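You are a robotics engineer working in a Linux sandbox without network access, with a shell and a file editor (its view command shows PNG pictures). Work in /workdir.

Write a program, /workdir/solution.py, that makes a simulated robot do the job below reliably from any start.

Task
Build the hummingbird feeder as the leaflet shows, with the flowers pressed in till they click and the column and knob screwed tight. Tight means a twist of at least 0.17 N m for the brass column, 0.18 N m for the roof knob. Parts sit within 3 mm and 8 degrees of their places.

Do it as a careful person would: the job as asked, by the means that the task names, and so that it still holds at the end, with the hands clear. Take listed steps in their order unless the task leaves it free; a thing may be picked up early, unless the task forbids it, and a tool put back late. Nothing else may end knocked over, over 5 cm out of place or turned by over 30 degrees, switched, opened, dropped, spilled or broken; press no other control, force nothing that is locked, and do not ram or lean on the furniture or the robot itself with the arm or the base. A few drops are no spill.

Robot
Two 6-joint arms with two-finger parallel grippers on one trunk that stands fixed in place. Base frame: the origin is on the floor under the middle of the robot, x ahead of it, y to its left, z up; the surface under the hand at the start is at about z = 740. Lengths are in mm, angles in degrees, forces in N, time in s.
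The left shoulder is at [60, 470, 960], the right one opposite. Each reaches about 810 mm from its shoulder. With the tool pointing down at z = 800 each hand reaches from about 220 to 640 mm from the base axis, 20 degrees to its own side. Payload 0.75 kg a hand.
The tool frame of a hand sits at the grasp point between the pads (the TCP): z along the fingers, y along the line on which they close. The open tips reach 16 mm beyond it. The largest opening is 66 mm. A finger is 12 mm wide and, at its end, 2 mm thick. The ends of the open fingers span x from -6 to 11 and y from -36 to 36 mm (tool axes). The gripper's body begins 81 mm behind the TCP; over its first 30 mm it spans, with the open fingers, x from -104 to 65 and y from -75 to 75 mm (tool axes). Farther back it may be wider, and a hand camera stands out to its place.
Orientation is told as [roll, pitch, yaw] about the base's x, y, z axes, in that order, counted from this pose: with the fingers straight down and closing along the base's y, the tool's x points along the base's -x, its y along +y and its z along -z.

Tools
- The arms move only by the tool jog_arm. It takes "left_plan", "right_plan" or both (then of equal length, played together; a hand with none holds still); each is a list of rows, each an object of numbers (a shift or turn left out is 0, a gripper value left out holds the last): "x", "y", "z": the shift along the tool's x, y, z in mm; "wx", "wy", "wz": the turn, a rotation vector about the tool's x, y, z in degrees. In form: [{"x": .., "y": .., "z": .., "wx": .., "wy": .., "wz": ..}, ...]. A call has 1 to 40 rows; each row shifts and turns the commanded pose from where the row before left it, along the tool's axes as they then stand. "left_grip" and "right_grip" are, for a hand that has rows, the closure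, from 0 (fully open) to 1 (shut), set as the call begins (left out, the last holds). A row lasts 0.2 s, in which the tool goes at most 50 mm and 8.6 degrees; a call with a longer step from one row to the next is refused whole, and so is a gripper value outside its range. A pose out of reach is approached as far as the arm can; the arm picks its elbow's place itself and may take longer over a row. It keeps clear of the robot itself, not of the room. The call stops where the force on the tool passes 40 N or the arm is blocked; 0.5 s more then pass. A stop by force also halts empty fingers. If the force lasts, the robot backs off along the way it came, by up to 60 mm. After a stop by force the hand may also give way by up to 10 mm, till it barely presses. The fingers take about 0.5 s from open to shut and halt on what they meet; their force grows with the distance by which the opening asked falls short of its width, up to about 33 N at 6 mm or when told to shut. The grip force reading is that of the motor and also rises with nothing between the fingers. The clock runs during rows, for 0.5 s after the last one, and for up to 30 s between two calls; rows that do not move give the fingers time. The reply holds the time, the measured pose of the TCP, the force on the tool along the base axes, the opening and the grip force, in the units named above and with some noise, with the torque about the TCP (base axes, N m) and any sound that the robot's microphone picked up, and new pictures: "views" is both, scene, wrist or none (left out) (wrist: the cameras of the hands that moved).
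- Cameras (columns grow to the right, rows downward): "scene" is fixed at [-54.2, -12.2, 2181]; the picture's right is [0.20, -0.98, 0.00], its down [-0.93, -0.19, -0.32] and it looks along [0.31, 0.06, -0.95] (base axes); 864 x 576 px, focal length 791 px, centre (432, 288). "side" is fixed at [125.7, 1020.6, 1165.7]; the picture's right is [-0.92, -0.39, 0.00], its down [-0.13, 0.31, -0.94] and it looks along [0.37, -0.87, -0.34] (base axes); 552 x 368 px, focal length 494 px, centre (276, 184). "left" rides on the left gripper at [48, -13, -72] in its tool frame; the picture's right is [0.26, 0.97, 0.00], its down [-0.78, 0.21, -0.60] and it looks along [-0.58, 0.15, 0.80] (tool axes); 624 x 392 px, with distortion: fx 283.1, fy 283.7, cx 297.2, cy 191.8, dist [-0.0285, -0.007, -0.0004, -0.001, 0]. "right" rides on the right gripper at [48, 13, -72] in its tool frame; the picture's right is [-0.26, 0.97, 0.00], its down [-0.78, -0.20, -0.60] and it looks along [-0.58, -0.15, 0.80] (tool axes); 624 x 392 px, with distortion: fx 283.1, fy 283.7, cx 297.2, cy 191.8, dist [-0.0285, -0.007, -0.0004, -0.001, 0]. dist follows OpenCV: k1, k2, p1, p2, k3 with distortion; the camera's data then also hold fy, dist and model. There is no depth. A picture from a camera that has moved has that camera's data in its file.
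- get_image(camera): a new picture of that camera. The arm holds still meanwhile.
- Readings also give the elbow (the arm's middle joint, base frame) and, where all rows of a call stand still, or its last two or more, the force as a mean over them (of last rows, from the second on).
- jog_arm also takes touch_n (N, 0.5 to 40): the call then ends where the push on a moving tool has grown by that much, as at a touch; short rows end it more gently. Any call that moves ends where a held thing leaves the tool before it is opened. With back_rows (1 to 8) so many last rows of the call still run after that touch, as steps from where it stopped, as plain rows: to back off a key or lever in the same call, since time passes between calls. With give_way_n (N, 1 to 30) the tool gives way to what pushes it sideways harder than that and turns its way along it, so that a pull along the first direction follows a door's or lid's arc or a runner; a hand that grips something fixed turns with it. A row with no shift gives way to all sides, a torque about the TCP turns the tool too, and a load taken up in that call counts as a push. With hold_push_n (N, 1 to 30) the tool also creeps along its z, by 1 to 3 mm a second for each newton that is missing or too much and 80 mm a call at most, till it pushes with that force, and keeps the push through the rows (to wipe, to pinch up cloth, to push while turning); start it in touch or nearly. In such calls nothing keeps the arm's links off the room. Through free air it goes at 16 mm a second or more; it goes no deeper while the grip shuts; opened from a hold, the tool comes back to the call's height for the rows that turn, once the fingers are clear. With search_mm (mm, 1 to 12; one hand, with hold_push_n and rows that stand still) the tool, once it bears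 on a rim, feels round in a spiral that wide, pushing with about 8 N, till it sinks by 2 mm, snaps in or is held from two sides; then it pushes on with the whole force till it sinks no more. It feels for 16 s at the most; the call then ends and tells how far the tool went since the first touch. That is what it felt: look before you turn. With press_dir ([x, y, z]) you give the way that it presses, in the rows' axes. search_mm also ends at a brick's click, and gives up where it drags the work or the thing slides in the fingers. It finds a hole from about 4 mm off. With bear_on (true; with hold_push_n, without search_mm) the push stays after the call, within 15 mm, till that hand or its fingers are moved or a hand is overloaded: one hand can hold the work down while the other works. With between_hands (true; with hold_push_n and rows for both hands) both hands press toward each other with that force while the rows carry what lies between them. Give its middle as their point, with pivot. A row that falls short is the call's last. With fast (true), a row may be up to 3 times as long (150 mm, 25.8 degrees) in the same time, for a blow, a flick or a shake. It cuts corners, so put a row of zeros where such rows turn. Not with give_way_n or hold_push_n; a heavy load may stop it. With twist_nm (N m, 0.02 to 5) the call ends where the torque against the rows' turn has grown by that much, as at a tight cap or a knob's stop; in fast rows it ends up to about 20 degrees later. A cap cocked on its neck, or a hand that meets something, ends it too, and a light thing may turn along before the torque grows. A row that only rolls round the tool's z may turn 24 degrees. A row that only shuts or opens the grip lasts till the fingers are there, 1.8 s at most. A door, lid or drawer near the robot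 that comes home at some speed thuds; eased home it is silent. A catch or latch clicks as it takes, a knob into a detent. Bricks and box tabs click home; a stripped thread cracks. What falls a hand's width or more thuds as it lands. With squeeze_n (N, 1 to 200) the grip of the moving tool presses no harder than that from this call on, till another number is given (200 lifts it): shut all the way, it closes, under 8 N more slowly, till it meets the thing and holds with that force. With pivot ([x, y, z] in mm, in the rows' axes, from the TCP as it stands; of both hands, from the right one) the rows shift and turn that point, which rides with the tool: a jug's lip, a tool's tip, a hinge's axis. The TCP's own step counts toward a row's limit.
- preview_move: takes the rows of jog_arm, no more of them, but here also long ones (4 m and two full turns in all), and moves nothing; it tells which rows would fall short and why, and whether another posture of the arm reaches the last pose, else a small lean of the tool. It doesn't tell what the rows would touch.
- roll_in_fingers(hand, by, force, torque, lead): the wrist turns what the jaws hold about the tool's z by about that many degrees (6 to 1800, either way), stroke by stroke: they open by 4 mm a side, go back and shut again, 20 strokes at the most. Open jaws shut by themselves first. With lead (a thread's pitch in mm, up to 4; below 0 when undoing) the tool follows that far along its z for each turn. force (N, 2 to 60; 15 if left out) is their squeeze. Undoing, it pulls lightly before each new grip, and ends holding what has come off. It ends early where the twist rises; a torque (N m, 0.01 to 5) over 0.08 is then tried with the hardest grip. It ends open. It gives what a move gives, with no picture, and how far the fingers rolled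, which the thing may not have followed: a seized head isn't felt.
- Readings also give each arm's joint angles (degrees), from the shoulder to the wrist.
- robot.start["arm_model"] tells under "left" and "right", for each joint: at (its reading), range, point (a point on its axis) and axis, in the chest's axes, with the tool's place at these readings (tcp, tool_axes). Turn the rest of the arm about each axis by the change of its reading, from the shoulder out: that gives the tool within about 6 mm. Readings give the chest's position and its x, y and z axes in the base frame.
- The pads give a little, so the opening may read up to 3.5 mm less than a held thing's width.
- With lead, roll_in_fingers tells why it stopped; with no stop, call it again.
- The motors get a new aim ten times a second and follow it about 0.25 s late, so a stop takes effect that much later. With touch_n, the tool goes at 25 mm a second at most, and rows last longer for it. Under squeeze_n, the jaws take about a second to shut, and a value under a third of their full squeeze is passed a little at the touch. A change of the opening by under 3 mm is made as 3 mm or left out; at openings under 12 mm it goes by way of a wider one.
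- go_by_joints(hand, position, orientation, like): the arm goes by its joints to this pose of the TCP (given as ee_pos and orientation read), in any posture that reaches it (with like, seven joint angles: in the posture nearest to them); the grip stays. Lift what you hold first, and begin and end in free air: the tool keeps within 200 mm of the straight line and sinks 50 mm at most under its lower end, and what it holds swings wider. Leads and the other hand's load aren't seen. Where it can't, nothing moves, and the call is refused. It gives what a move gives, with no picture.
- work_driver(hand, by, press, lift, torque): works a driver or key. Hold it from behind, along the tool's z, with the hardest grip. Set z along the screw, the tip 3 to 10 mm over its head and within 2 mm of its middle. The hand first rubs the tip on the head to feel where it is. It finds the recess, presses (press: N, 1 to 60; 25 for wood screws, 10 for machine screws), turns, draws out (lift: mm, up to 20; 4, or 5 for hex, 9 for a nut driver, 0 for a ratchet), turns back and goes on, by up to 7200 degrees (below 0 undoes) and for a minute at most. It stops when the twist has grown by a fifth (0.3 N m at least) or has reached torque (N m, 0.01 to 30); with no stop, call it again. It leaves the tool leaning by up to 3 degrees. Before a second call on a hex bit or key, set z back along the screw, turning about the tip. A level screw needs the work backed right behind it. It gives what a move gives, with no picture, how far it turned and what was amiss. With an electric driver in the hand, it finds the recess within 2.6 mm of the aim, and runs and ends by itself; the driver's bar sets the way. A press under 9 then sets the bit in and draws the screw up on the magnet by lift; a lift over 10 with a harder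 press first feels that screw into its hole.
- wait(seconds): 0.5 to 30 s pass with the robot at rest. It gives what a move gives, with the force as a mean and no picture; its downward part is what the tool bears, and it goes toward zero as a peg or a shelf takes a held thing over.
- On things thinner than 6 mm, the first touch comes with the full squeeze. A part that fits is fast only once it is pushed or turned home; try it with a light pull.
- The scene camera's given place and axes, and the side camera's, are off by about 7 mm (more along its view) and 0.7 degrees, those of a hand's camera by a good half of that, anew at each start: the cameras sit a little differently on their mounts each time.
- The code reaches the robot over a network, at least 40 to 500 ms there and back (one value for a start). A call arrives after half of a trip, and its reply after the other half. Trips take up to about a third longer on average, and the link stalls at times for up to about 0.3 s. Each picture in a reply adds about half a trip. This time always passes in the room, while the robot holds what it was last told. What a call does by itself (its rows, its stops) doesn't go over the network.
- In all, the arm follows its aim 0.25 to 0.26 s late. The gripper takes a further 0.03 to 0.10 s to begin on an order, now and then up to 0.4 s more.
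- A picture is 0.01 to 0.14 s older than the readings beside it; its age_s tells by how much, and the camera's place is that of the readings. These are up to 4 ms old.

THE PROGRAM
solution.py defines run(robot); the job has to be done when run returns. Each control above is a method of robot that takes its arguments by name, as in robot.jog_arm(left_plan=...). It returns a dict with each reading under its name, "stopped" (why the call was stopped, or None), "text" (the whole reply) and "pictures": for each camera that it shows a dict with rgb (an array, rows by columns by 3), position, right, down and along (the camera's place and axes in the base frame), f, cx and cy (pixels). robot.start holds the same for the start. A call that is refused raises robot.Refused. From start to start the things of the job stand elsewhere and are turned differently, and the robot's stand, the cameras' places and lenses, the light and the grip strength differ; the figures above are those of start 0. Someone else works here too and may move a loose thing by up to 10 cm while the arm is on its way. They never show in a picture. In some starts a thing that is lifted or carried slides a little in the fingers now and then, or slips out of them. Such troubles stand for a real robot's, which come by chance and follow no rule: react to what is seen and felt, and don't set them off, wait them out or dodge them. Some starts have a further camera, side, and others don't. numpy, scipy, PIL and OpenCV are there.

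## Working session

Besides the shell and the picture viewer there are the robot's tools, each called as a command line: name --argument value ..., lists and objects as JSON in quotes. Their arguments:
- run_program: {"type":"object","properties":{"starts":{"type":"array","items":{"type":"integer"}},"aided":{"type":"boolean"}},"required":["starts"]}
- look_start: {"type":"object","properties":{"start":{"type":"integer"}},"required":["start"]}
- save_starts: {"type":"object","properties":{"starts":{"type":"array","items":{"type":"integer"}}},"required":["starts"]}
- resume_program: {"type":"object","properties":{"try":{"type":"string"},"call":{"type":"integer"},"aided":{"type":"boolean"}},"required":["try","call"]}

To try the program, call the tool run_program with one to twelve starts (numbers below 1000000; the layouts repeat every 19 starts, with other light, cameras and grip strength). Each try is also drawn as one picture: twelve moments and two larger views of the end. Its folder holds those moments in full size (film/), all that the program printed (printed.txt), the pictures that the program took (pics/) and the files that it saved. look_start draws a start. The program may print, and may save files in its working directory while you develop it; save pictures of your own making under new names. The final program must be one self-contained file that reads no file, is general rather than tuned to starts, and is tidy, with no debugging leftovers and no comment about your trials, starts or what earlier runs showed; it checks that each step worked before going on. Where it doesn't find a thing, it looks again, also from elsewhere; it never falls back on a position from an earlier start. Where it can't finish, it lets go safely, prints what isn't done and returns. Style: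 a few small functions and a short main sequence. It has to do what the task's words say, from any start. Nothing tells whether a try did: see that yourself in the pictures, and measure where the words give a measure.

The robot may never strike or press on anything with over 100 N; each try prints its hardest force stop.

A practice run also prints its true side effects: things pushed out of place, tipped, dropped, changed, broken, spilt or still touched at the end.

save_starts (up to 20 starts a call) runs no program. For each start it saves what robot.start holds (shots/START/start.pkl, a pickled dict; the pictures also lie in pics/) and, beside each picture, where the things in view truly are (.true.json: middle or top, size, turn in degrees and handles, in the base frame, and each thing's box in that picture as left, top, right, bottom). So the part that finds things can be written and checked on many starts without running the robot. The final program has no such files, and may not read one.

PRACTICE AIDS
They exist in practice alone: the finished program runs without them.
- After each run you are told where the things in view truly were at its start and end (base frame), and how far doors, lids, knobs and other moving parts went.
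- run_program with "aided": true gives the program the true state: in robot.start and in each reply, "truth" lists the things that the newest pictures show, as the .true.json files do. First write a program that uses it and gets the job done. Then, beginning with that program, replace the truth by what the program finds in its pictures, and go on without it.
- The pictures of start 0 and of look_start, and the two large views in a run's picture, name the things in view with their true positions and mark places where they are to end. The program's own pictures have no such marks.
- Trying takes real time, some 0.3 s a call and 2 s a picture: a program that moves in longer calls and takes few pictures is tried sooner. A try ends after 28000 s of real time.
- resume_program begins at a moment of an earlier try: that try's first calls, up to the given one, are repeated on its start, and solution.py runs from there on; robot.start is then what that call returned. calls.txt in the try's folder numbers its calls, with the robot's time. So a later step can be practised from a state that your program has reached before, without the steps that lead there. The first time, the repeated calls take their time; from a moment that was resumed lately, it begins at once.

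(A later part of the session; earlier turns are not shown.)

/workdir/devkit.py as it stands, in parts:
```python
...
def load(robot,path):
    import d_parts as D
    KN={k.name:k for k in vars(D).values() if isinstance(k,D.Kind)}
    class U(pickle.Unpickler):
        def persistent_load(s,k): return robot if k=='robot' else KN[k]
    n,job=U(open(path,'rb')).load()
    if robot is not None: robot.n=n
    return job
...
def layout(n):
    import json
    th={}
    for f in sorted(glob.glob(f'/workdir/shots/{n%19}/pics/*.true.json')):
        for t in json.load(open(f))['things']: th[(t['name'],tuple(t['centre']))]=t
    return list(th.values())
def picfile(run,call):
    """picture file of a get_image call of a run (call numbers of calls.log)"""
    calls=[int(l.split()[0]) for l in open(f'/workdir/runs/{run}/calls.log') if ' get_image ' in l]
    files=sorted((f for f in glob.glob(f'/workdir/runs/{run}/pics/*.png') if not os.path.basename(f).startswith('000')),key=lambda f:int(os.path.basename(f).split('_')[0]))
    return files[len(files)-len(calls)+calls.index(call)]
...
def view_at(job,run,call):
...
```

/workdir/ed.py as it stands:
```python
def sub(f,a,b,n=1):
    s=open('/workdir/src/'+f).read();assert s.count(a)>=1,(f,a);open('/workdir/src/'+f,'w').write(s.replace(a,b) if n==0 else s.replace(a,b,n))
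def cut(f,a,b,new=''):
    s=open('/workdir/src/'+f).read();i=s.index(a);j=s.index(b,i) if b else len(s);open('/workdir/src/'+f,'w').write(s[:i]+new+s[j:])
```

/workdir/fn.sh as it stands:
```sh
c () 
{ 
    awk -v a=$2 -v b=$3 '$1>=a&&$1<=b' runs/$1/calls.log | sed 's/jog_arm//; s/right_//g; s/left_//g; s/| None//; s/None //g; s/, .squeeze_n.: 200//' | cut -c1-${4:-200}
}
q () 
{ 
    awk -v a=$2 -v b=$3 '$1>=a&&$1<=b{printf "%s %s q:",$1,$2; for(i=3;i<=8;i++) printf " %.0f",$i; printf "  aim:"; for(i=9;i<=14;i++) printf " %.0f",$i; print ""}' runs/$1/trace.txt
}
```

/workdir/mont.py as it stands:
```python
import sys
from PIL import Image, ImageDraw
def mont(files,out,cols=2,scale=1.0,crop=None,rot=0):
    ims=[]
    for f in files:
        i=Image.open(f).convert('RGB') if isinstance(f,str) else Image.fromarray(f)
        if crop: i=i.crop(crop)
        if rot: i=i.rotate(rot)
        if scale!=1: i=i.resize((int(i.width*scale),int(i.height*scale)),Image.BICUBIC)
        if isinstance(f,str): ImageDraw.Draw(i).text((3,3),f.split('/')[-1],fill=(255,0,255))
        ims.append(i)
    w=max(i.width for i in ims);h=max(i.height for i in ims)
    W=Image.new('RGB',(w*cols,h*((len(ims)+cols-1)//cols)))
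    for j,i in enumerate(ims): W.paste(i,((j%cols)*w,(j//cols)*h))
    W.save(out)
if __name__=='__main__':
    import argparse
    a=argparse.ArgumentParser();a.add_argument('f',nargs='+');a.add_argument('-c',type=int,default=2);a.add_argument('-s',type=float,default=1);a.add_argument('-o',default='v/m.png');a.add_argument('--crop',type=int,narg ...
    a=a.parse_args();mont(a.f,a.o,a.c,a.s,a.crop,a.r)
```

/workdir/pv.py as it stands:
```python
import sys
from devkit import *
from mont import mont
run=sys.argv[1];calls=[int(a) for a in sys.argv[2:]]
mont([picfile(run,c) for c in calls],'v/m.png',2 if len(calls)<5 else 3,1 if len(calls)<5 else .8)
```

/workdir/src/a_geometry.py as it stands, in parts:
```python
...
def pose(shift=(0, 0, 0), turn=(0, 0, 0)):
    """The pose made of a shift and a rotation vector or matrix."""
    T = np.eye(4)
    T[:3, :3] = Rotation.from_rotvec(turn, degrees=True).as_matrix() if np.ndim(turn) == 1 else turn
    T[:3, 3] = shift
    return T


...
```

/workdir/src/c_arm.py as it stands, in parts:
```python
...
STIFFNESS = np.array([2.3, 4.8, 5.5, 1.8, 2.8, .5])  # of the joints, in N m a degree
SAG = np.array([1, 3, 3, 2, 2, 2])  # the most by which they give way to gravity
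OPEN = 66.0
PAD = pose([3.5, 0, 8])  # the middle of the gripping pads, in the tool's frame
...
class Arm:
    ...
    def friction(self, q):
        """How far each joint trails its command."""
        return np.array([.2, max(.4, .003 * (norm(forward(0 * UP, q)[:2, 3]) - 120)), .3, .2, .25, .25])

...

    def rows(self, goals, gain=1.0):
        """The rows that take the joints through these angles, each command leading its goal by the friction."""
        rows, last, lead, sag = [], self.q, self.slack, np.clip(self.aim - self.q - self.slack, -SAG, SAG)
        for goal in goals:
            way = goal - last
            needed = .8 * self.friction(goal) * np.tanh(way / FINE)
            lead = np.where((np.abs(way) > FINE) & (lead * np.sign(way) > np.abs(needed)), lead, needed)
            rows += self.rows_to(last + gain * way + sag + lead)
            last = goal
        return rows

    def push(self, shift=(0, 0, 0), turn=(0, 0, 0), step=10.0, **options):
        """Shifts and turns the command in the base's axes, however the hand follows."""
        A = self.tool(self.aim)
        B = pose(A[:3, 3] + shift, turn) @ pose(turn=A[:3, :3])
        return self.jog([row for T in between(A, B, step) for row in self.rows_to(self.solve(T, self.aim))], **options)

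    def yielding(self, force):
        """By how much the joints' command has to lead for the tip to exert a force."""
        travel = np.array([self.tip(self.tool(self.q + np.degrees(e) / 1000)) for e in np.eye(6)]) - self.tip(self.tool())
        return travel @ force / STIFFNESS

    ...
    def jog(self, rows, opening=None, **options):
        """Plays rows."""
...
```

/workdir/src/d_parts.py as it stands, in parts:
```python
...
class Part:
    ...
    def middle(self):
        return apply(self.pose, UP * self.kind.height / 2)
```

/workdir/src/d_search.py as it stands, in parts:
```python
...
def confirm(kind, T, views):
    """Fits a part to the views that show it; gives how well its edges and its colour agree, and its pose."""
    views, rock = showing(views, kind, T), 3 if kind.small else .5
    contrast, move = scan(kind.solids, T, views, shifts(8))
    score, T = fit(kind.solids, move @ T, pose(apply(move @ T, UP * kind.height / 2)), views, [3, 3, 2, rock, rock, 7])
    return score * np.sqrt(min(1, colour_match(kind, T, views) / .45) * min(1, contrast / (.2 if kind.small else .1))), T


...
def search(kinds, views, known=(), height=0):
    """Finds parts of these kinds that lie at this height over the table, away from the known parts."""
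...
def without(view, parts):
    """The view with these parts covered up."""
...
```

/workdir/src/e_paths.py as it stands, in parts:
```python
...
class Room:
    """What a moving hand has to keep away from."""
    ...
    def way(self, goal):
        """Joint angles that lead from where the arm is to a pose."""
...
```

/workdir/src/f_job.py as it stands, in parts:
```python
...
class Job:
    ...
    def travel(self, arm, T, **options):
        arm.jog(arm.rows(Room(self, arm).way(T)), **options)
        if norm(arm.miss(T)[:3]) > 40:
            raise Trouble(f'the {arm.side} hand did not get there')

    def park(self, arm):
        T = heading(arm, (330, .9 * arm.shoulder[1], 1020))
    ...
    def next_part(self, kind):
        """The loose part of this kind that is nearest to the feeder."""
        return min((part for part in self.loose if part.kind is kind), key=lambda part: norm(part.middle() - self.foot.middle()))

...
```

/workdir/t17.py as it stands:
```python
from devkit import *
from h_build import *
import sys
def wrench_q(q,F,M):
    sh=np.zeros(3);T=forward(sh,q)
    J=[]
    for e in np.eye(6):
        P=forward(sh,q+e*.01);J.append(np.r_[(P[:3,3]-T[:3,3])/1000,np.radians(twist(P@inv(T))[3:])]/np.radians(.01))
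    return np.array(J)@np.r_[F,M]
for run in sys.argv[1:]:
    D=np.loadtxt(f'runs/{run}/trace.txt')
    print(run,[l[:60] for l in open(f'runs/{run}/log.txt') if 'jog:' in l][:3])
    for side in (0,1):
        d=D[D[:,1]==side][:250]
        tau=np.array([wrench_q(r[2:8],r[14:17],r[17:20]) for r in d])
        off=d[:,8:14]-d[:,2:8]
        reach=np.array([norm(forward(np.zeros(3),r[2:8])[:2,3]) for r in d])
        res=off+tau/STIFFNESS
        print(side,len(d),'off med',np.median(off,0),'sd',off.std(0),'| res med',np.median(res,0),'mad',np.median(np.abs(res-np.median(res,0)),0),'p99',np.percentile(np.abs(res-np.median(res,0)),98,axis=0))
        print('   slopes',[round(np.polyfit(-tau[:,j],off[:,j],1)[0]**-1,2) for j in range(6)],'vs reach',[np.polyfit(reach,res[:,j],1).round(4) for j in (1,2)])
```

```bash
cd /workdir && cat > t18.py <<'E'
from devkit import *
from h_build import *
import sys,re
from t17 import wrench_q
E
sed -i 's/^for run in sys.argv\[1:\]:/for run in (sys.argv[1:] if __name__=="__main__" else []):/' t17.py
cat >> t18.py <<'E'
for run in sys.argv[1:]:
    D=np.loadtxt(f'runs/{run}/trace.txt')
    long={int(l.split()[0]) for l in open(f'runs/{run}/calls.log') if (m:=re.search(r"_plan': (\d+)",l)) and 40>int(m[1])>=14 and 'twist' not in l and 'stopped' not in l}
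    for side in (0,1):
        d=D[(D[:,1]==side)&np.isin(D[:,0],list(long))]
        off=d[:,8:14]-d[:,2:8]
        tau=np.array([wrench_q(r[2:8],r[14:17],r[17:20]*0) for r in d])
        res=off+tau/STIFFNESS
        print(run,side,len(d),'off 5/95',np.percentile(off,5,axis=0).round(1),np.percentile(off,95,axis=0).round(1),'res',np.percentile(res,5,axis=0).round(1),np.percentile(res,95,axis=0).round(1))
E
python t18.py 042_start3 042_start16 042_start1 042_start6 041_start2 041_start5
```

```text
042_start3 0 41 off 5/95 [-0.1 -1.2 -0.6 -0.9 -0.7 -0.5] [0.4 0.7 1.1 0.7 0.4 0.8] res [-0.3 -1.3 -0.5 -0.9 -0.9 -0.5] [0.5 0.7 0.9 0.9 0.5 0.8]
042_start3 1 40 off 5/95 [-0.6 -0.9 -1.5 -0.8 -0.7 -1. ] [0.2 1.3 0.6 1.1 0.7 0.8] res [-0.6 -1.  -1.5 -0.8 -0.6 -1. ] [0.4 1.6 0.5 1.1 1.1 0.8]
042_start16 0 49 off 5/95 [-0.5 -1.4 -0.4 -0.5 -1.2 -1. ] [0.2 1.  1.4 1.2 0.2 0.6] res [-0.6 -1.5 -0.3 -0.5 -1.4 -1. ] [0.3 0.8 1.3 1.2 0.3 0.6]
042_start16 1 44 off 5/95 [-0.7 -0.6 -1.6 -0.2 -0.9 -1.2] [0.1 1.2 0.6 1.3 0.7 0.5] res [-0.9 -0.7 -1.3 -0.3 -1.  -1.2] [0.3 1.  0.4 1.3 0.9 0.5]
042_start1 0 65 off 5/95 [-0.5 -0.9 -0.5 -0.9 -1.1 -0.8] [0.2 0.8 1.3 0.8 0.3 0.6] res [-0.7 -0.9 -0.3 -0.8 -1.2 -0.8] [0.3 0.6 1.2 0.9 0.4 0.6]
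042_start1 1 68 off 5/95 [-0.4 -0.8 -3.4 -0.7 -1.1 -0.7] [1.9 1.6 1.4 1.6 2.2 2.1] res [-0.6 -0.9 -3.6 -0.9 -1.4 -0.7] [1.9 1.6 1.1 1.6 2.4 2.1]
042_start6 0 168 off 5/95 [-0.9 -1.1 -0.8 -1.  -0.8 -0.8] [0.1 0.7 1.1 0.6 0.4 0.5] res [-1.  -1.2 -0.9 -1.  -0.9 -0.8] [0.1 0.6 1.1 0.6 0.5 0.5]
042_start6 1 172 off 5/95 [-1.1 -0.6 -1.9 -0.7 -1.8 -0.7] [1.1 1.8 1.3 1.  0.4 2.2] res [-1.  -0.7 -2.1 -0.7 -1.9 -0.7] [1.1 1.7 1.2 1.  0.5 2.2]
041_start2 0 45 off 5/95 [-0.2 -1.1 -2.  -0.7 -0.6 -1. ] [0.8 0.6 0.5 1.1 0.7 1.1] res [-0.6 -1.  -2.1 -0.7 -0.7 -1. ] [0.8 0.5 0.3 1.2 0.7 1.1]
041_start2 1 46 off 5/95 [-0.7 -1.1 -2.1 -0.7 -1.8 -1.2] [1.  1.8 0.7 1.2 1.  2.2] res [-0.8 -1.1 -1.9 -0.8 -1.5 -1.2] [0.9 1.8 0.6 1.2 1.3 2.2]
041_start5 0 54 off 5/95 [-0.3 -1.3 -0.4 -1.  -1.  -0.9] [0.7 0.8 1.3 0.7 0.3 1.7] res [-0.5 -1.3 -0.4 -1.  -1.3 -0.9] [0.7 0.8 1.2 0.9 0.5 1.7]
041_start5 1 49 off 5/95 [-0.6 -0.8 -1.  -0.6 -0.9 -0.9] [0.2 1.1 0.8 1.1 0.6 0.6] res [-0.8 -0.9 -0.8 -0.9 -1.1 -0.9] [0.6 1.1 0.6 1.1 0.9 0.6]
```

```bash
cd /workdir && . ./fn.sh; sed -n 14,30p runs/042_start7/log.txt | cut -c1-150; c 042_start7 110 134 150 | grep -E "get_image|^11[0-9]"; python pv.py 042_start7 $(awk '$1>=110&&$1<=134&&/get_image/{print $1}' runs/042_start7/calls.log)
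```

```text
  plan foot left tilt 30 final [389.  80. 740.] cost 5 here 0
  track [ 0.02 -0.32 -0.17 -0.05  0.04  0.18] other hold  top [-0.  -0.  -0.1  0.3] [0.63]
  gripped 12.1 [ 0.14  0.53 -0.56]
   drag [ -47.2   14.7   -0.1   -1.6   -0.1 -127.3] [2.4, -0.7, -9.3] 12.1
   drag [ -40.8   16.6   -0.3   -2.2   -0.6 -115.6] [6.8, -11.4, -6.4] 12.1
   drag [ -36.3   12.7   -0.4   -2.7   -0.6 -103.1] [5.3, -8.0, -6.8] 12.1
   drag [-34.1   8.7  -0.8  -2.6  -1.  -91.1] [7.6, -6.8, -6.2] 12.1
   drag [-30.9   8.   -1.1  -2.4  -1.1 -78.7] [8.2, -4.9, -7.7] 12.1
   drag [-22.5   3.2  -1.8  -2.5  -1.8 -66.3] [2.1, -0.3, -10.3] 12.1
   drag [-15.8   4.8 -11.7  -1.8  -1.8 -54.3] [-6.7, 5.3, -14.4] 11.7
   drag [-12.5   2.6  -9.4  -1.9  -2.  -42.2] [-6.7, 5.1, -13.4] 11.7
   drag [ -9.8   2.5  -5.7  -1.7  -1.9 -30.2] [-8.4, 5.4, -13.2] 11.7
   drag [ -5.5   2.6  -4.8  -1.7  -2.5 -18.5] [-8.6, 5.7, -14.0] 11.7
   drag [-4.4 -1.2 -4.4 -1.6 -2.2 -6.6] [-8.2, 6.5, -13.8] 11.7
   drag [-2.8 -1.6 -4.1 -1.5 -2.6 -1.9] [-9.0, 7.6, -9.8] 11.7
  track [-0.33  1.01 -0.05  0.06  0.11 -0.3 ] other [ 0.08 -0.76 -0.48] hold  top [-0.   0.  -0.  -0.5] [0.41]
== checkpoint 1 call 118 t 249
110 238.7  {'plan': 4} | [404.8, 75.4, 896.4] [-2.9, -33.9, -124.3] [-8.2, 6.5, -13.8] [-0.01, -0.26, 0.14] 11.7 32.7  
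111 239.7  {'plan': 2} | [403.8, 75.6, 896.2] [-2.8, -34.3, -129.1] [-9.0, 7.6, -9.8] [-0.02, -0.24, 0.17] 11.7 33.2  
112 241.0  {'plan': 3} | [401.5, 75.6, 894.6] [-1.9, -35.0, -130.9] [3.4, -1.3, 4.9] [-0.01, -0.16, 0.0] 12.1 32.9  
113 241.8  {'plan': 1, 'grip': 0.6499999999999999} | [403.1, 76.0, 892.6] [-1.5, -34.9, -130.6] [5.0, -4.0, 0.2] [0.08, 0.11, -0.09] 23.0 0.0  
114 243.0  {'plan': 3} | [418.9, 94.5, 927.8] [-2.1, -35.3, -130.2] [-1.1, -0.5, -3.2] [-0.11, -0.09, 0.07] 23.0 0.1  
115 244.1  {'plan': 1, 'grip': 0.0} | [419.1, 94.7, 928.0] [-2.0, -35.3, -130.3] [1.1, -1.2, -3.0] [0.0, -0.04, 0.04] 65.9 0.1  
116 244.1 get_image {'camera': 'left'}  | taken
117 249.2  {'plan': 21} | [312.7, 10.5, 943.6] [-3.5, -42.0, 48.4] [-1.1, -3.5, -1.0] [-0.14, 0.03, -0.07] 65.9 0.0  
118 249.2 get_image {'camera': 'right'}  | taken
119 254.9  {'plan': 22} | [335.2, -423.5, 1019.9] [-2.1, -2.3, 11.1] [3.7, 1.3, 1.0] [0.0, -0.08, -0.02] 65.9 0.0  
121 259.2 get_image {'camera': 'left'}  | taken
130 272.6 get_image {'camera': 'left'}  | taken
132 279.2 get_image {'camera': 'right'}  | taken
134 287.8 get_image {'camera': 'right'}  | taken
```

View /workdir/v/m.png

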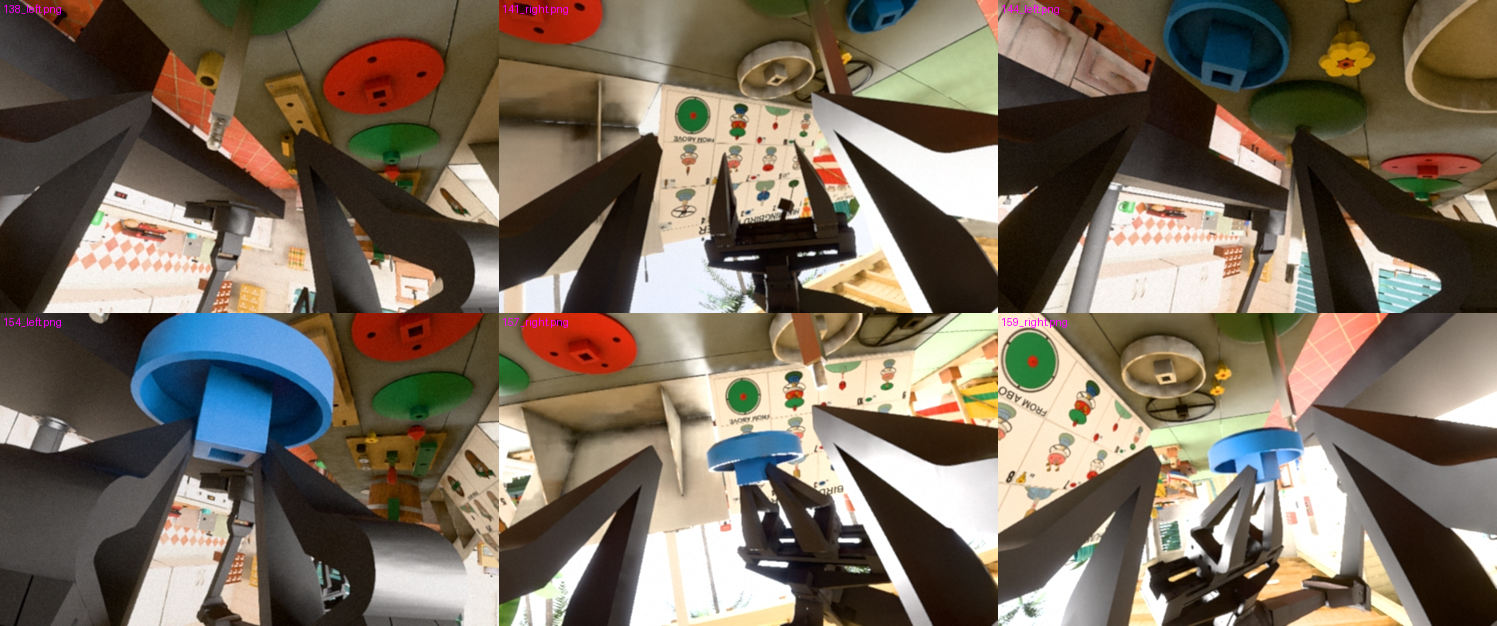

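```bash
cd /workdir && . ./fn.sh; grep -n -v -E "^   (press|stroke|drag)|^  track" runs/042_start6/log.txt | cut -c1-220 | sed -n '1,14p'; echo ...; grep -n -v -E "^   (press|stroke|drag)|^  track" runs/042_start6/log.txt | cut -c1-220 | grep -A22 "checkpoint 10"; c 042_start6 728 750 170
```

```text
1:calibration 3934 1450 758 0.134
2:== checkpoint survey call 38 t 126
3:  site [483.24  16.47] -> [333.7  40. ] [510. 579.] 67.0 room 88.0
4:  plan flower left tilt 0 final [368. 240. 740.] cost 0 here 0
5:  seen [-1.38  0.25 -0.41  0.14 -0.06 -0.56] 0.74 0.56
6:  gripped 26.4 [-1.31  1.95 -1.91]
7:  hold [-1.17  0.4   1.78 -0.12  2.68  0.06] 0.71 26.4
8:  set down [ 0.87 -0.93 -0.84 -0.35 -0.46 -0.09] [-2.1, 1.7, 8.2]
9:  plan flower left tilt 0 final [408. 210. 740.] cost 0 here 0
10:  seen [-1.09 -0.67  0.11  0.1   0.06  0.77] 0.77 0.77
11:  gripped 26.4 [ 1.49 -1.08  1.23]
12:  hold [-1.13  0.26  1.96  0.1   2.37 -0.07] 0.7 26.4
13:  set down [ 1.16 -0.16 -0.74 -0.09 -0.29 -0.21] [-1.2, 0.9, 13.2]
14:  plan foot left tilt 30 final [334.  40. 740.] cost 5 here 1
...
183:== checkpoint 10 call 732 t 1493
184:  plan column right tilt -55 final [332.  42. 907.] cost 167 here 153
185:  seen [-0.68  1.15  1.16  0.46  0.78  0.74] 0.74 0.45
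186:Trouble: something keeps the fingers from the column
187:TROUBLE at call 746
188:  found feeder [331.89  43.27 739.98] 1.0 0.61
190:  on the feeder? 0
191:  found [] of [0.12 0.08 0.08 0.05 0.05 0.05]
192:  on the feeder? 0
193:  found [] of [0.08 0.09 0.08 0.1  0.13 0.08]
194:  on the feeder? 0
195:  found [] of [0.07 0.05 0.07 0.08 0.14 0.07]
196:  on the feeder? 0
197:  found [] of [0.05 0.07 0.08 0.08 0.08 0.08]
198:Trouble: the column is nowhere to be seen
199:TROUBLE at call 862
200:  found feeder [331.81  43.2  740.04] 1.0 0.59
202:  on the feeder? 0
203:  found [] of [0.08 0.04 0.05 0.12 0.04 0.07]
204:  on the feeder? 0
205:  found [] of [0.08 0.1  0.14 0.1  0.14 0.14]
206:  on the feeder? 0
207:  found [] of [0.17 0.07 0.16 0.12 0.07 0.08]
728 1486.0  {'plan': 3} | [364.9, 0.3, 897.6] [0.5, 21.5, -64.9] [2.9, 4.9, 18.4] [0.32, -0.12, -0.1] 26.4 32.8  heard: snap
729 1487.7  {'plan': 3} | [365.0, 0.4, 897.9] [0.4, 21.5, -64.9] [1.9, 2.8, 6.0] [-0.04, 0.07, 0.08] 26.4 33.1  
730 1489.2  {'plan': 1, 'grip': 0.43333333333333335} | [365.6, -0.3, 897.3] [0.5, 21.2, -64.8] [1.0, 1.1, 2.4] [0.05, 0.03, 0.0] 37.2 0.0  
731 1491.2  {'plan': 4} | [368.9, -19.3, 912.6] [-2.7, 19.8, -65.7] [-2.0, -0.3, -3.9] [0.1, -0.08, -0.05] 37.2 0.0  
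732 1492.8  {'plan': 1, 'grip': 0.0} | [369.1, -19.8, 913.8] [-2.8, 19.8, -66.0] [-0.4, 0.3, -2.8] [0.14, -0.08, -0.06] 66.0 0.0  
733 1501.4  {'plan': 32} | [336.0, 424.6, 1018.1] [1.0, -2.8, -6.4] [-4.0, 0.2, -2.7] [0.1, 0.13, 0.01] 66.0 0.1  
734 1510.3  {'plan': 39, 'grip': 0.0} | [399.7, -86.3, 797.6] [-3.1, -37.2, -179.8] [-1.8, -1.7, 2.2] [-0.06, 0.13, 0.04] 66.0 0.1  
735 1510.3 get_image {'camera': 'right'}  | taken
736 1512.9  {'plan': 1, 'grip': 0.5151515151515151} | [391.2, -86.6, 775.9] [-2.9, -37.8, 179.9] [9.9, 8.1, -1.7] [-0.09, 0.07, 0.08] 32.0 0.0  
737 1514.2  {'plan': 1} | [389.7, -86.8, 776.0] [-2.9, -38.2, 179.8] [11.1, 10.0, -3.7] [-0.06, 0.02, 0.06] 32.0 0.1  
738 1515.5  {'plan': 1} | [390.8, -86.9, 779.8] [-3.2, -37.8, 179.7] [10.5, 9.2, -3.5] [0.01, 0.15, 0.05] 32.0 0.1  
739 1517.0  {'plan': 2} | [383.1, -86.7, 770.4] [-3.2, -38.0, 179.9] [11.7, 8.7, -3.7] [-0.05, 0.14, 0.04] 32.0 0.1  
740 1518.3  {'plan': 1} | [383.2, -87.5, 769.2] [-2.9, -37.7, 179.8] [4.3, 2.9, -1.0] [-0.02, 0.09, 0.01] 32.0 0.0  
741 1519.5  {'plan': 1} | [383.1, -86.6, 771.4] [-2.9, -38.0, 179.5] [-7.8, -6.3, 0.8] [0.06, -0.14, -0.04] 32.0 0.1  
742 1520.9  {'plan': 1} | [384.0, -86.2, 772.4] [-3.1, -37.8, 179.7] [-8.0, -5.8, -0.1] [0.06, -0.08, -0.04] 32.0 0.1  
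743 1522.5  {'plan': 3} | [380.9, -83.2, 766.9] [-4.0, -36.7, -180.0] [10.2, 6.6, -1.8] [-0.15, 0.13, 0.03] 32.2 0.7  
744 1523.8  {'plan': 1} | [379.0, -82.2, 767.5] [-3.9, -36.9, -179.7] [-2.6, -3.0, 1.2] [0.02, -0.13, -0.04] 32.0 0.5  
745 1525.1  {'plan': 1} | [378.3, -82.9, 766.9] [-4.3, -37.4, -179.7] [11.3, 8.9, 8.0] [-0.28, 0.05, 0.18] 31.6 0.1  
746 1526.4  {'plan': 1} | [378.3, -83.2, 767.0] [-4.5, -37.3, -179.7] [8.7, 7.2, 9.1] [-0.11, -0.09, 0.11] 31.4 0.0  
747 1527.6  {'plan': 1, 'grip': 0.0} | [339.6, 424.0, 1019.7] [0.9, -3.2, -6.4] [-1.5, -0.5, -0.4] [0.03, -0.01, 0.03] 66.0 0.1  
748 1529.1  {'plan': 2} | [339.4, 424.7, 1028.5] [1.0, -2.8, -6.4] [-1.1, -0.5, -3.4] [0.03, -0.14, 0.01] 66.0 0.1  
749 1530.4  {'plan': 1, 'grip': 0.0} | [339.6, 424.8, 1029.1] [1.0, -2.9, -6.4] [-1.1, 0.1, -3.8] [-0.03, -0.16, 0.04] 66.0 0.1  
750 1531.8  {'plan': 1, 'grip': 0.37575757575757573} | [377.8, -82.8, 767.1] [-4.3, -37.2, -179.7] [4.3, 4.3, 7.2] [0.0, -0.14, 0.05] 40.4 0.2  
```

```bash
cd /workdir && grep -n -v -E "^   (press|stroke|drag)" runs/042_start1/log.txt | cut -c1-200 | grep -B14 -E "TROUBLE" | head -120
```

```text
74:  plan spacer right tilt 35 final [364.  67. 798.] cost 15 here 7
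75:  seen [ 0.52  0.47 -0.04  0.05  0.08  0.  ] 0.78 0.77
76:  gripped 28.5 [ 0.03  0.19 -1.08]
77:  hold [ 0.14 -0.61  0.1  -0.01 -0.68  0.01] 0.68 28.5
78:  track [ 0.13 -0.16  0.08 -0.02 -0.05 -0.6 ] other [-0.64  0.53 -1.36] [-0.94  0.05 -0.32] hold [-0.87  0.5  -0.39  0.01  0.18 -0.01] top [-0.  -0.1 -0.9  0. ] [0.74 0.34 0.58]
79:   peck [ 0.1 -0.5 -0.9] [ 0.4 -2.2 -6.4] [2.0, 5.5, 1.1]
80:   peck [-0.7 -0.  -4.3] [0.2, 2.1, 2.2]
81:  lowered 1 [ 0.11 -0.88  1.23  0.2   0.01  0.07] [1.6, 3.2, 3.2]
82:  track [-0.38 -0.16 -0.4   0.16  0.22 -0.1 ] other [-0.02 -0.31  0.23] hold  top [0.4 0.3 0.5 0. ] [0.54 0.71 0.62]
83:  top 0.62 0.74 0.3
84:== checkpoint 3 call 484 t 745
85:  plan perch ring left tilt 0 final [365.  66. 834.] cost 0 here 0
86:  seen [ 0.24 -0.57 -0.26  0.2   0.01  0.05] 0.71 0.69
87:Trouble: something keeps the fingers from the perch ring
88:TROUBLE at call 502
--
119:   peck [-3.7 -6.7  3.6] [-3.7 -5.3  0.6] [-3.8 -4.5 -1.1] [-3.8 -4.4 -1.2] [1.2, -1.3, 11.6]
120:  hold [-0.15 -0.01 -0.31  0.03  0.43 -0.14] 0.64 25.2
121:  track [-2.53 -0.14 -0.39  0.15  0.22  0.01] other [ 2.04  0.05 -0.24] [ 2.76  0.21 -0.27] hold [-0.46  0.16  0.03 -0.04 -0.08  0.03] top [0.3 0.1 0.5 0. ] [0.65 0.59 0.6  0.65]
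122:   peck [-5.7 -3.8 -1.1] [-5.2 -3.5 -1.4] [-5.2 -3.5 -1.4] [-5.2 -3.5 -1.4] [3.5, -4.4, 13.8]
123:   peck [-5.7 -4.6  0. ] [-5.1 -4.  -0.4] [-5.6 -3.3 -1. ] [-5.5 -3.3 -1.1] [1.6, -2.8, 13.9]
124:   peck [-5.5 -4.7 -1.1] [-5.5 -4.7 -1.1] [-5.7 -4.5 -1. ] [-5.9 -3.9 -1.1] [1.9, -3.2, 4.5]
125:   peck [-3.8 -6.3  4.6] [-4.2 -5.6  2.4] [-4.6 -4.8  0.5] [-5.  -4.2 -1.3] [-4.9 -4.1 -1.3] [-0.4, 0.1, 7.9]
126:   peck [-4.8 -5.1  3. ] [-4.9 -4.7 -0.1] [-5.5 -3.9 -1. ] [-5.4 -3.9 -1. ] [-0.6, -0.3, 11.9]
127:   peck [-5.4 -6.3 -1.2] [-5.3 -6.3 -1.2] [-5.2 -6.4 -1.2] [2.3, -4.6, 16.6]
128:   peck [-7.4 -5.  -1.1] [-7.6 -4.5 -1.1] [-7.3 -4.5 -1.1] [-7.3 -4.5 -1.1] [-0.2, 0.2, 9.3]
129:   peck [-7.2 -6.4 -1.1] [-6.4 -7.1 -1. ] [-6.4 -7.1 -1. ] [-6.3 -7.1 -1. ] [-5.7, 6.4, 6.8]
130:   peck [-5.8 -5.  -0.8] [-5.7 -4.  -1.1] [-5.9 -3.7 -1.1] [-5.8 -3.6 -1.1] [-1.2, 2.2, 3.3]
131:   peck [-6.1 -5.   1.1] [-5.7 -3.9 -1. ] [-5.6 -3.9 -1.2] [-5.4 -3.9 -1.3] [3.7, -5.0, 16.1]
132:Trouble: the perch ring does not go in
133:TROUBLE at call 847
134:  hold [ 1.09 -0.39  0.63 -0.11 -0.47  0.03] 0.65 25.2
135:  set down [ -7.13 -13.58  -1.37  -1.15   0.16   0.04] [-12.4, 0.0, 28.3]
136:  jog: left stopped in row 1 (left hand): the force on the tool passed its limit at 40 N (the readings are from after the stop); the commanded pose is now the measured one
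137:Trouble: the left hand was stopped: stopped in row 1 (left hand): the force on the tool passed its limit at 40 N (the readings are from after the stop); the commanded pose is now the measured one
138:TROUBLE at call 864
--
272:  seen [-1.2   0.63  0.47  0.09  0.12  0.01] 0.74 0.69
273:  gripped 25.2 [-0.29  0.27 -0.17]
274:  hold [-0.54 -0.83  0.08  0.23 -0.35 -0.11] 0.66 25.2
275:  track [ 1.2  -0.36 -0.62 -0.01  0.05  0.08] other [-1.09  0.7  -0.07] [-2.14  0.55  1.9 ] hold [-0.65  0.79  0.01 -0.03  0.13 -0.01] top [ 0.1 -0.   1.   1.4] [0.   0.   0.   0.45 0.08 0.75 0.73
276:   peck [-1.7 -0.5 -4.5] [4.5, 9.2, 2.7]
277:  lowered 1 [ 0.75  0.91  2.34  0.54 -0.22  0.1 ] [2.6, 7.0, 10.4]
278:  track [-0.13 -0.77  0.93  0.29 -0.17 -0.39] other [-1.99  0.75 -0.22] hold  top [ 0.  -0.   0.6 -0. ] [0.   0.   0.   0.18 0.   0.62 0.38 0.77]
279:  top 0.77 0.35 0.6
280:== checkpoint 13 call 1320 t 2030
281:  plan knob right tilt 30 final [362.  65. 982.] cost 12 here 5
282:  seen [ 0.85  0.22 -0.16  0.3   0.03  1.8 ] 0.72 0.63
283:  gripped 26.3 [-1.62 -1.76 -1.35]
284:  hold [ -5.06   0.02   2.15 -14.52  -1.08 -26.19] 0.37 26.3
285:Trouble: the knob has shifted in the fingers
286:TROUBLE at call 1338
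287:  hold [-0.54 -0.6  -0.41 -0.19 -2.95  0.05] 0.57 26.3
288:  set down [ 2.1   2.56  0.29  0.66 -0.53 -0.22] [-4.5, -4.0, 5.8]
289:  found feeder [361.37  66.81 740.32] -2.0 0.63
290:  track [-0.69 -0.37  0.16 -0.   -0.22  0.97] other [ 0.67 -0.14  0.52] hold  top [-0.1 -0.1  0.6 -0. ] [0.66 0.56 0.   0.75 0.35 0.71 0.62 0.74]
291:  on the feeder? 0.0
292:  found [('knob', array([529.45,  -6.13, 739.52]), 2, np.float64(0.73))] of [0.73]
293:  plan knob right tilt 30 final [361.  66. 981.] cost 7 here 0
294:  seen [ 1.67 -0.29  0.17 -0.    0.04 16.38] 0.1 0.04
295:Trouble: the knob is not where it was
296:TROUBLE at call 1375
```

```bash
cd /workdir && python - <<'E'
from devkit import *
from mont import mont
import re
def calls(run,a,b): return [int(l.split()[0]) for l in open(f'runs/{run}/calls.log') if ' get_image ' in l and a<=int(l.split()[0])<=b]
f=[picfile('042_start6',c) for c in calls('042_start6',735,772)[:6]]+[picfile('042_start1',c) for c in (1338,1375)]
print(calls('042_start6',735,772))
mont(f+['shots/6/pics/'+sorted(x for x in os.listdir('shots/6/pics') if 'scene.png' in x)[0]],'v/m.png',3,.8)
for t in layout(6): print(t['name'],t['centre'],t['size'],t['yaw'],t['tilt'])
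E
```

```text
[735, 755, 758, 761, 763, 765, 768, 770, 772]
feeder foot [489.0, 13.0, 824.0] [120.0, 120.0, 169.0] -95.0 0
ant moat [361.0, 149.0, 757.0] [80.0, 80.0, 34.0] -160.0 0
bamboo spacer [305.0, 253.0, 757.0] [30.0, 30.0, 34.0] 72.0 0
perch ring [473.0, 331.0, 750.0] [156.0, 156.0, 20.0] -91.0 0
nectar basin [504.0, 161.0, 754.0] [122.0, 122.0, 28.0] -92.0 0
feeder cover [495.0, -150.0, 750.0] [126.0, 126.0, 20.0] -90.0 0
feeder roof [498.0, -317.0, 757.0] [136.0, 136.0, 34.0] -90.0 0
feeder flower [300.0, -444.0, 753.0] [28.0, 28.0, 27.0] -31.0 0
feeder flower [379.0, 19.0, 753.0] [28.0, 28.0, 27.0] 26.0 0
feeder flower [297.0, -1.0, 753.0] [28.0, 28.0, 27.0] 113.0 0
feeder flower [294.0, -104.0, 753.0] [28.0, 28.0, 27.0] 155.0 0
brass column [388.0, -88.0, 751.0] [25.0, 25.0, 84.0] -5.0 93
roof knob [301.0, -225.0, 755.0] [29.0, 29.0, 30.0] -31.0 0
crab trap leaflet [681.0, -207.0, 873.0] [420.0, 193.0, 265.0] 90.0 0
shaft cap [385.0, -491.0, 758.0] [22.0, 22.0, 20.0] -90.0 0
```

View /workdir/v/m.png

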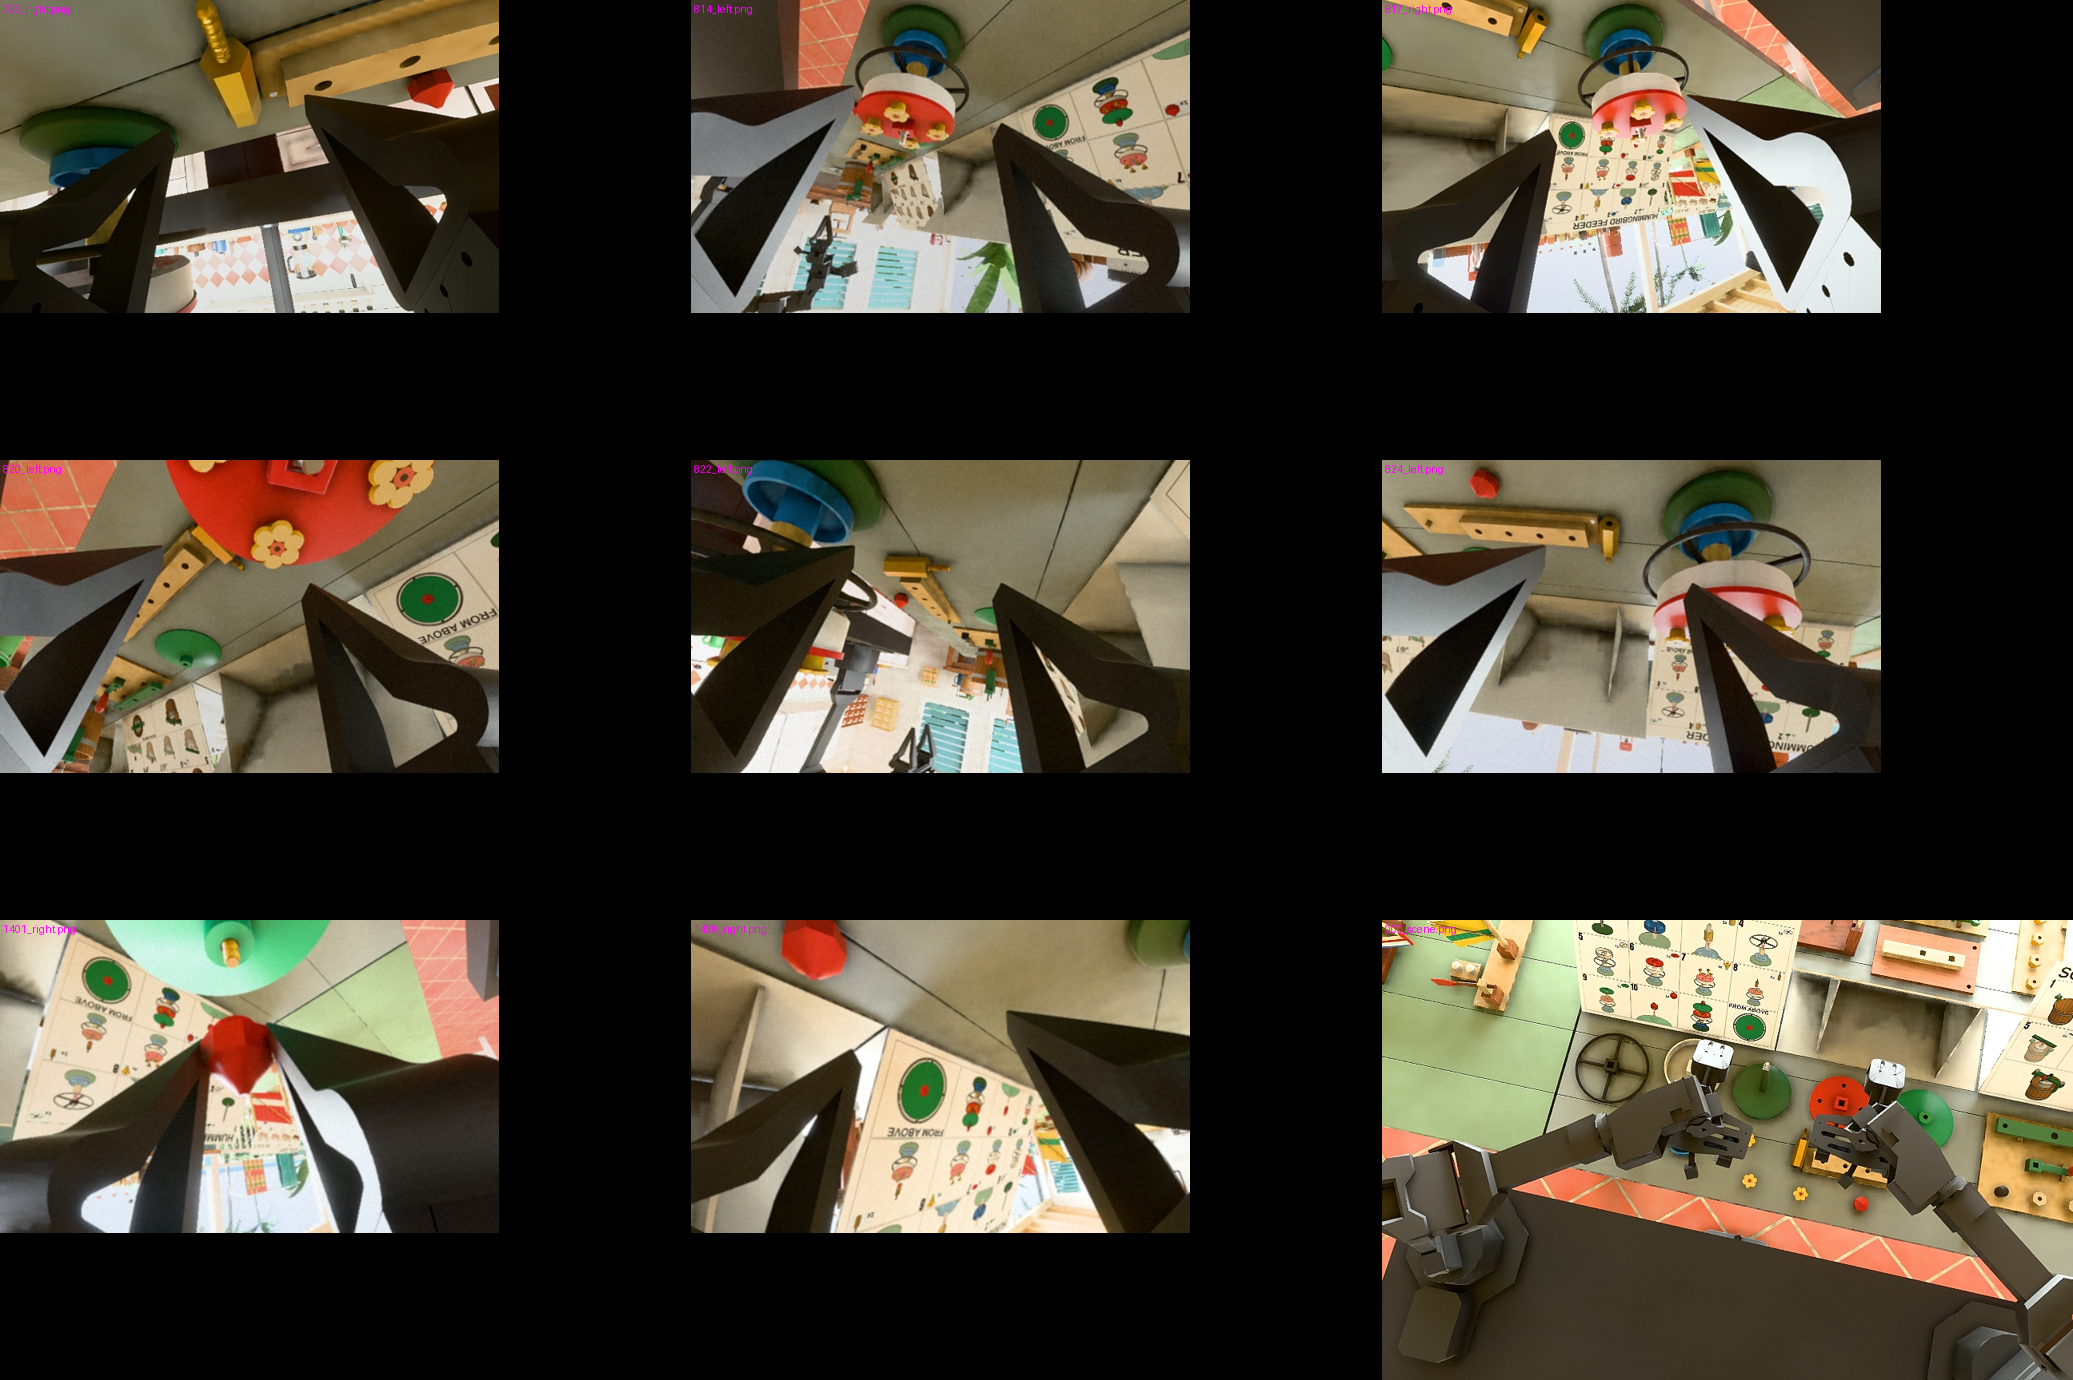

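```bash
cd /workdir && cp -r src old/src_042
python - <<'E'
from ed import *
sub('c_arm.py',"SAG = np.array([1, 3, 3, 2, 2, 2])  # the most by which they give way to gravity\n","")
sub('c_arm.py',"""    def rows(self, goals, gain=1.0):
        \"\"\"The rows that take the joints through these angles, each command leading its goal by the friction.\"\"\"
        rows, last, lead, sag = [], self.q, self.slack, np.clip(self.aim - self.q - self.slack, -SAG, SAG)
""","""    def sag(self):
        \"\"\"By how much the command leads the joints, other than for friction or for a hard push.\"\"\"
        force = np.array(self.force())
        return self.aim - self.q - self.slack + self.yielding(force * (1 - 12 / max(12, norm(force))))

    def rows(self, goals, gain=1.0):
        \"\"\"The rows that take the joints through these angles, each command leading its goal by the friction.\"\"\"
        rows, last, lead, sag = [], self.q, self.slack, self.sag()
""")
sub('f_job.py',"""        arm.jog(arm.rows(Room(self, arm).way(T)), **options)
""","""        arm.jog(arm.rows(Room(self, arm).way(T)), **options)
        if np.abs(arm.sag()).max() > 1.7:
            print('  rebase', arm.side, arm.sag().round(1))  # DEV
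            arm.aim = arm.q + arm.slack
""")
E
cat > t19.py <<'E'
from devkit import *
from h_build import *
import time
run='042_start6'
job=load(None,f'runs/{run}/state_10.pkl')
calls=[int(l.split()[0]) for l in open(f'runs/{run}/calls.log') if ' get_image ' in l]
part=job.next_part(COLUMN);print(part.pose[:3,3],part.middle())
for a,b in ((761,772),(774,788),(789,826)):
    cs=[c for c in calls if a<=c<=b];print(cs)
    views=[view_at(job,run,c) for c in cs]
    t=time.time();print('confirm',confirm(COLUMN,part.pose,views)[0])
    known=[p for p in job.loose+job.built if p is not part]
    for vs in (views,[without(v,known) for v in views]):
        f=search([COLUMN],vs,known);print([(round(s,2),p.middle().round()) for s,p in search.options],time.time()-t)
E
python t19.py
```

```text
[341.54 -83.43 753.74] [383.18 -85.99 752.23]
[761, 763, 765, 768, 770, 772]
confirm 0.6589813858579129
[(np.float64(0.54), array([383., -87., 752.])), (np.float64(0.27), array([ 340., -208.,  751.])), (np.float64(0.12), array([ 616., -309.,  758.])), (np.float64(0.12), array([ 617., -318.,  751.])), (np.float64(0.0), array([584., 168., 759.])), (np.float64(0.08), array([357., 140., 759.]))] 7.12871527671814
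[(np.float64(0.54), array([383., -87., 752.])), (np.float64(0.28), array([ 340., -202.,  751.])), (np.float64(0.09), array([ 603., -317.,  790.])), (np.float64(0.12), array([ 617., -318.,  751.])), (np.float64(0.0), array([584., 168., 759.])), (np.float64(0.06), array([ 603., -287.,  751.]))] 14.915226221084595
[775, 777, 779, 782, 784, 786]
confirm 0.5848069333720539
[(np.float64(0.45), array([ 342., -235.,  751.])), (np.float64(0.45), array([ 342., -199.,  751.])), (np.float64(0.0), array([236., 240., 751.])), (np.float64(0.08), array([ 289., -123.,  758.])), (np.float64(0.01), array([279., 249., 759.])), (np.float64(0.05), array([ 285., -124.,  790.]))] 5.235436677932739
[(np.float64(0.48), array([ 342., -232.,  751.])), (np.float64(0.48), array([381., -85., 756.])), (np.float64(0.47), array([ 335., -187.,  760.])), (np.float64(0.09), array([385., 136., 758.])), (np.float64(0.0), array([364., 430., 759.])), (np.float64(0.0), array([356., 410., 751.]))] 12.26742959022522
[789, 791, 793, 795, 797, 799, 801, 803, 805, 808, 810, 812, 814, 816, 818, 820, 822, 824]
confirm 0.5425756809946876
[(np.float64(0.21), array([ 346., -238.,  750.])), (np.float64(0.11), array([ 570., -491.,  751.])), (np.float64(0.28), array([ 495., -546.,  758.])), (np.float64(0.11), array([ 380., -488.,  751.])), (np.float64(0.25), array([ 622., -532.,  751.])), (np.float64(0.12), array([571., 394., 745.]))] 12.960221290588379
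[(np.float64(0.37), array([383., -86., 751.])), (np.float64(0.11), array([ 367., -116.,  758.])), (np.float64(0.11), array([ 578., -511.,  760.])), (np.float64(0.11), array([ 380., -488.,  751.])), (np.float64(0.28), array([ 633., -531.,  750.])), (np.float64(0.11), array([571., 391., 746.]))] 27.74978542327881
```

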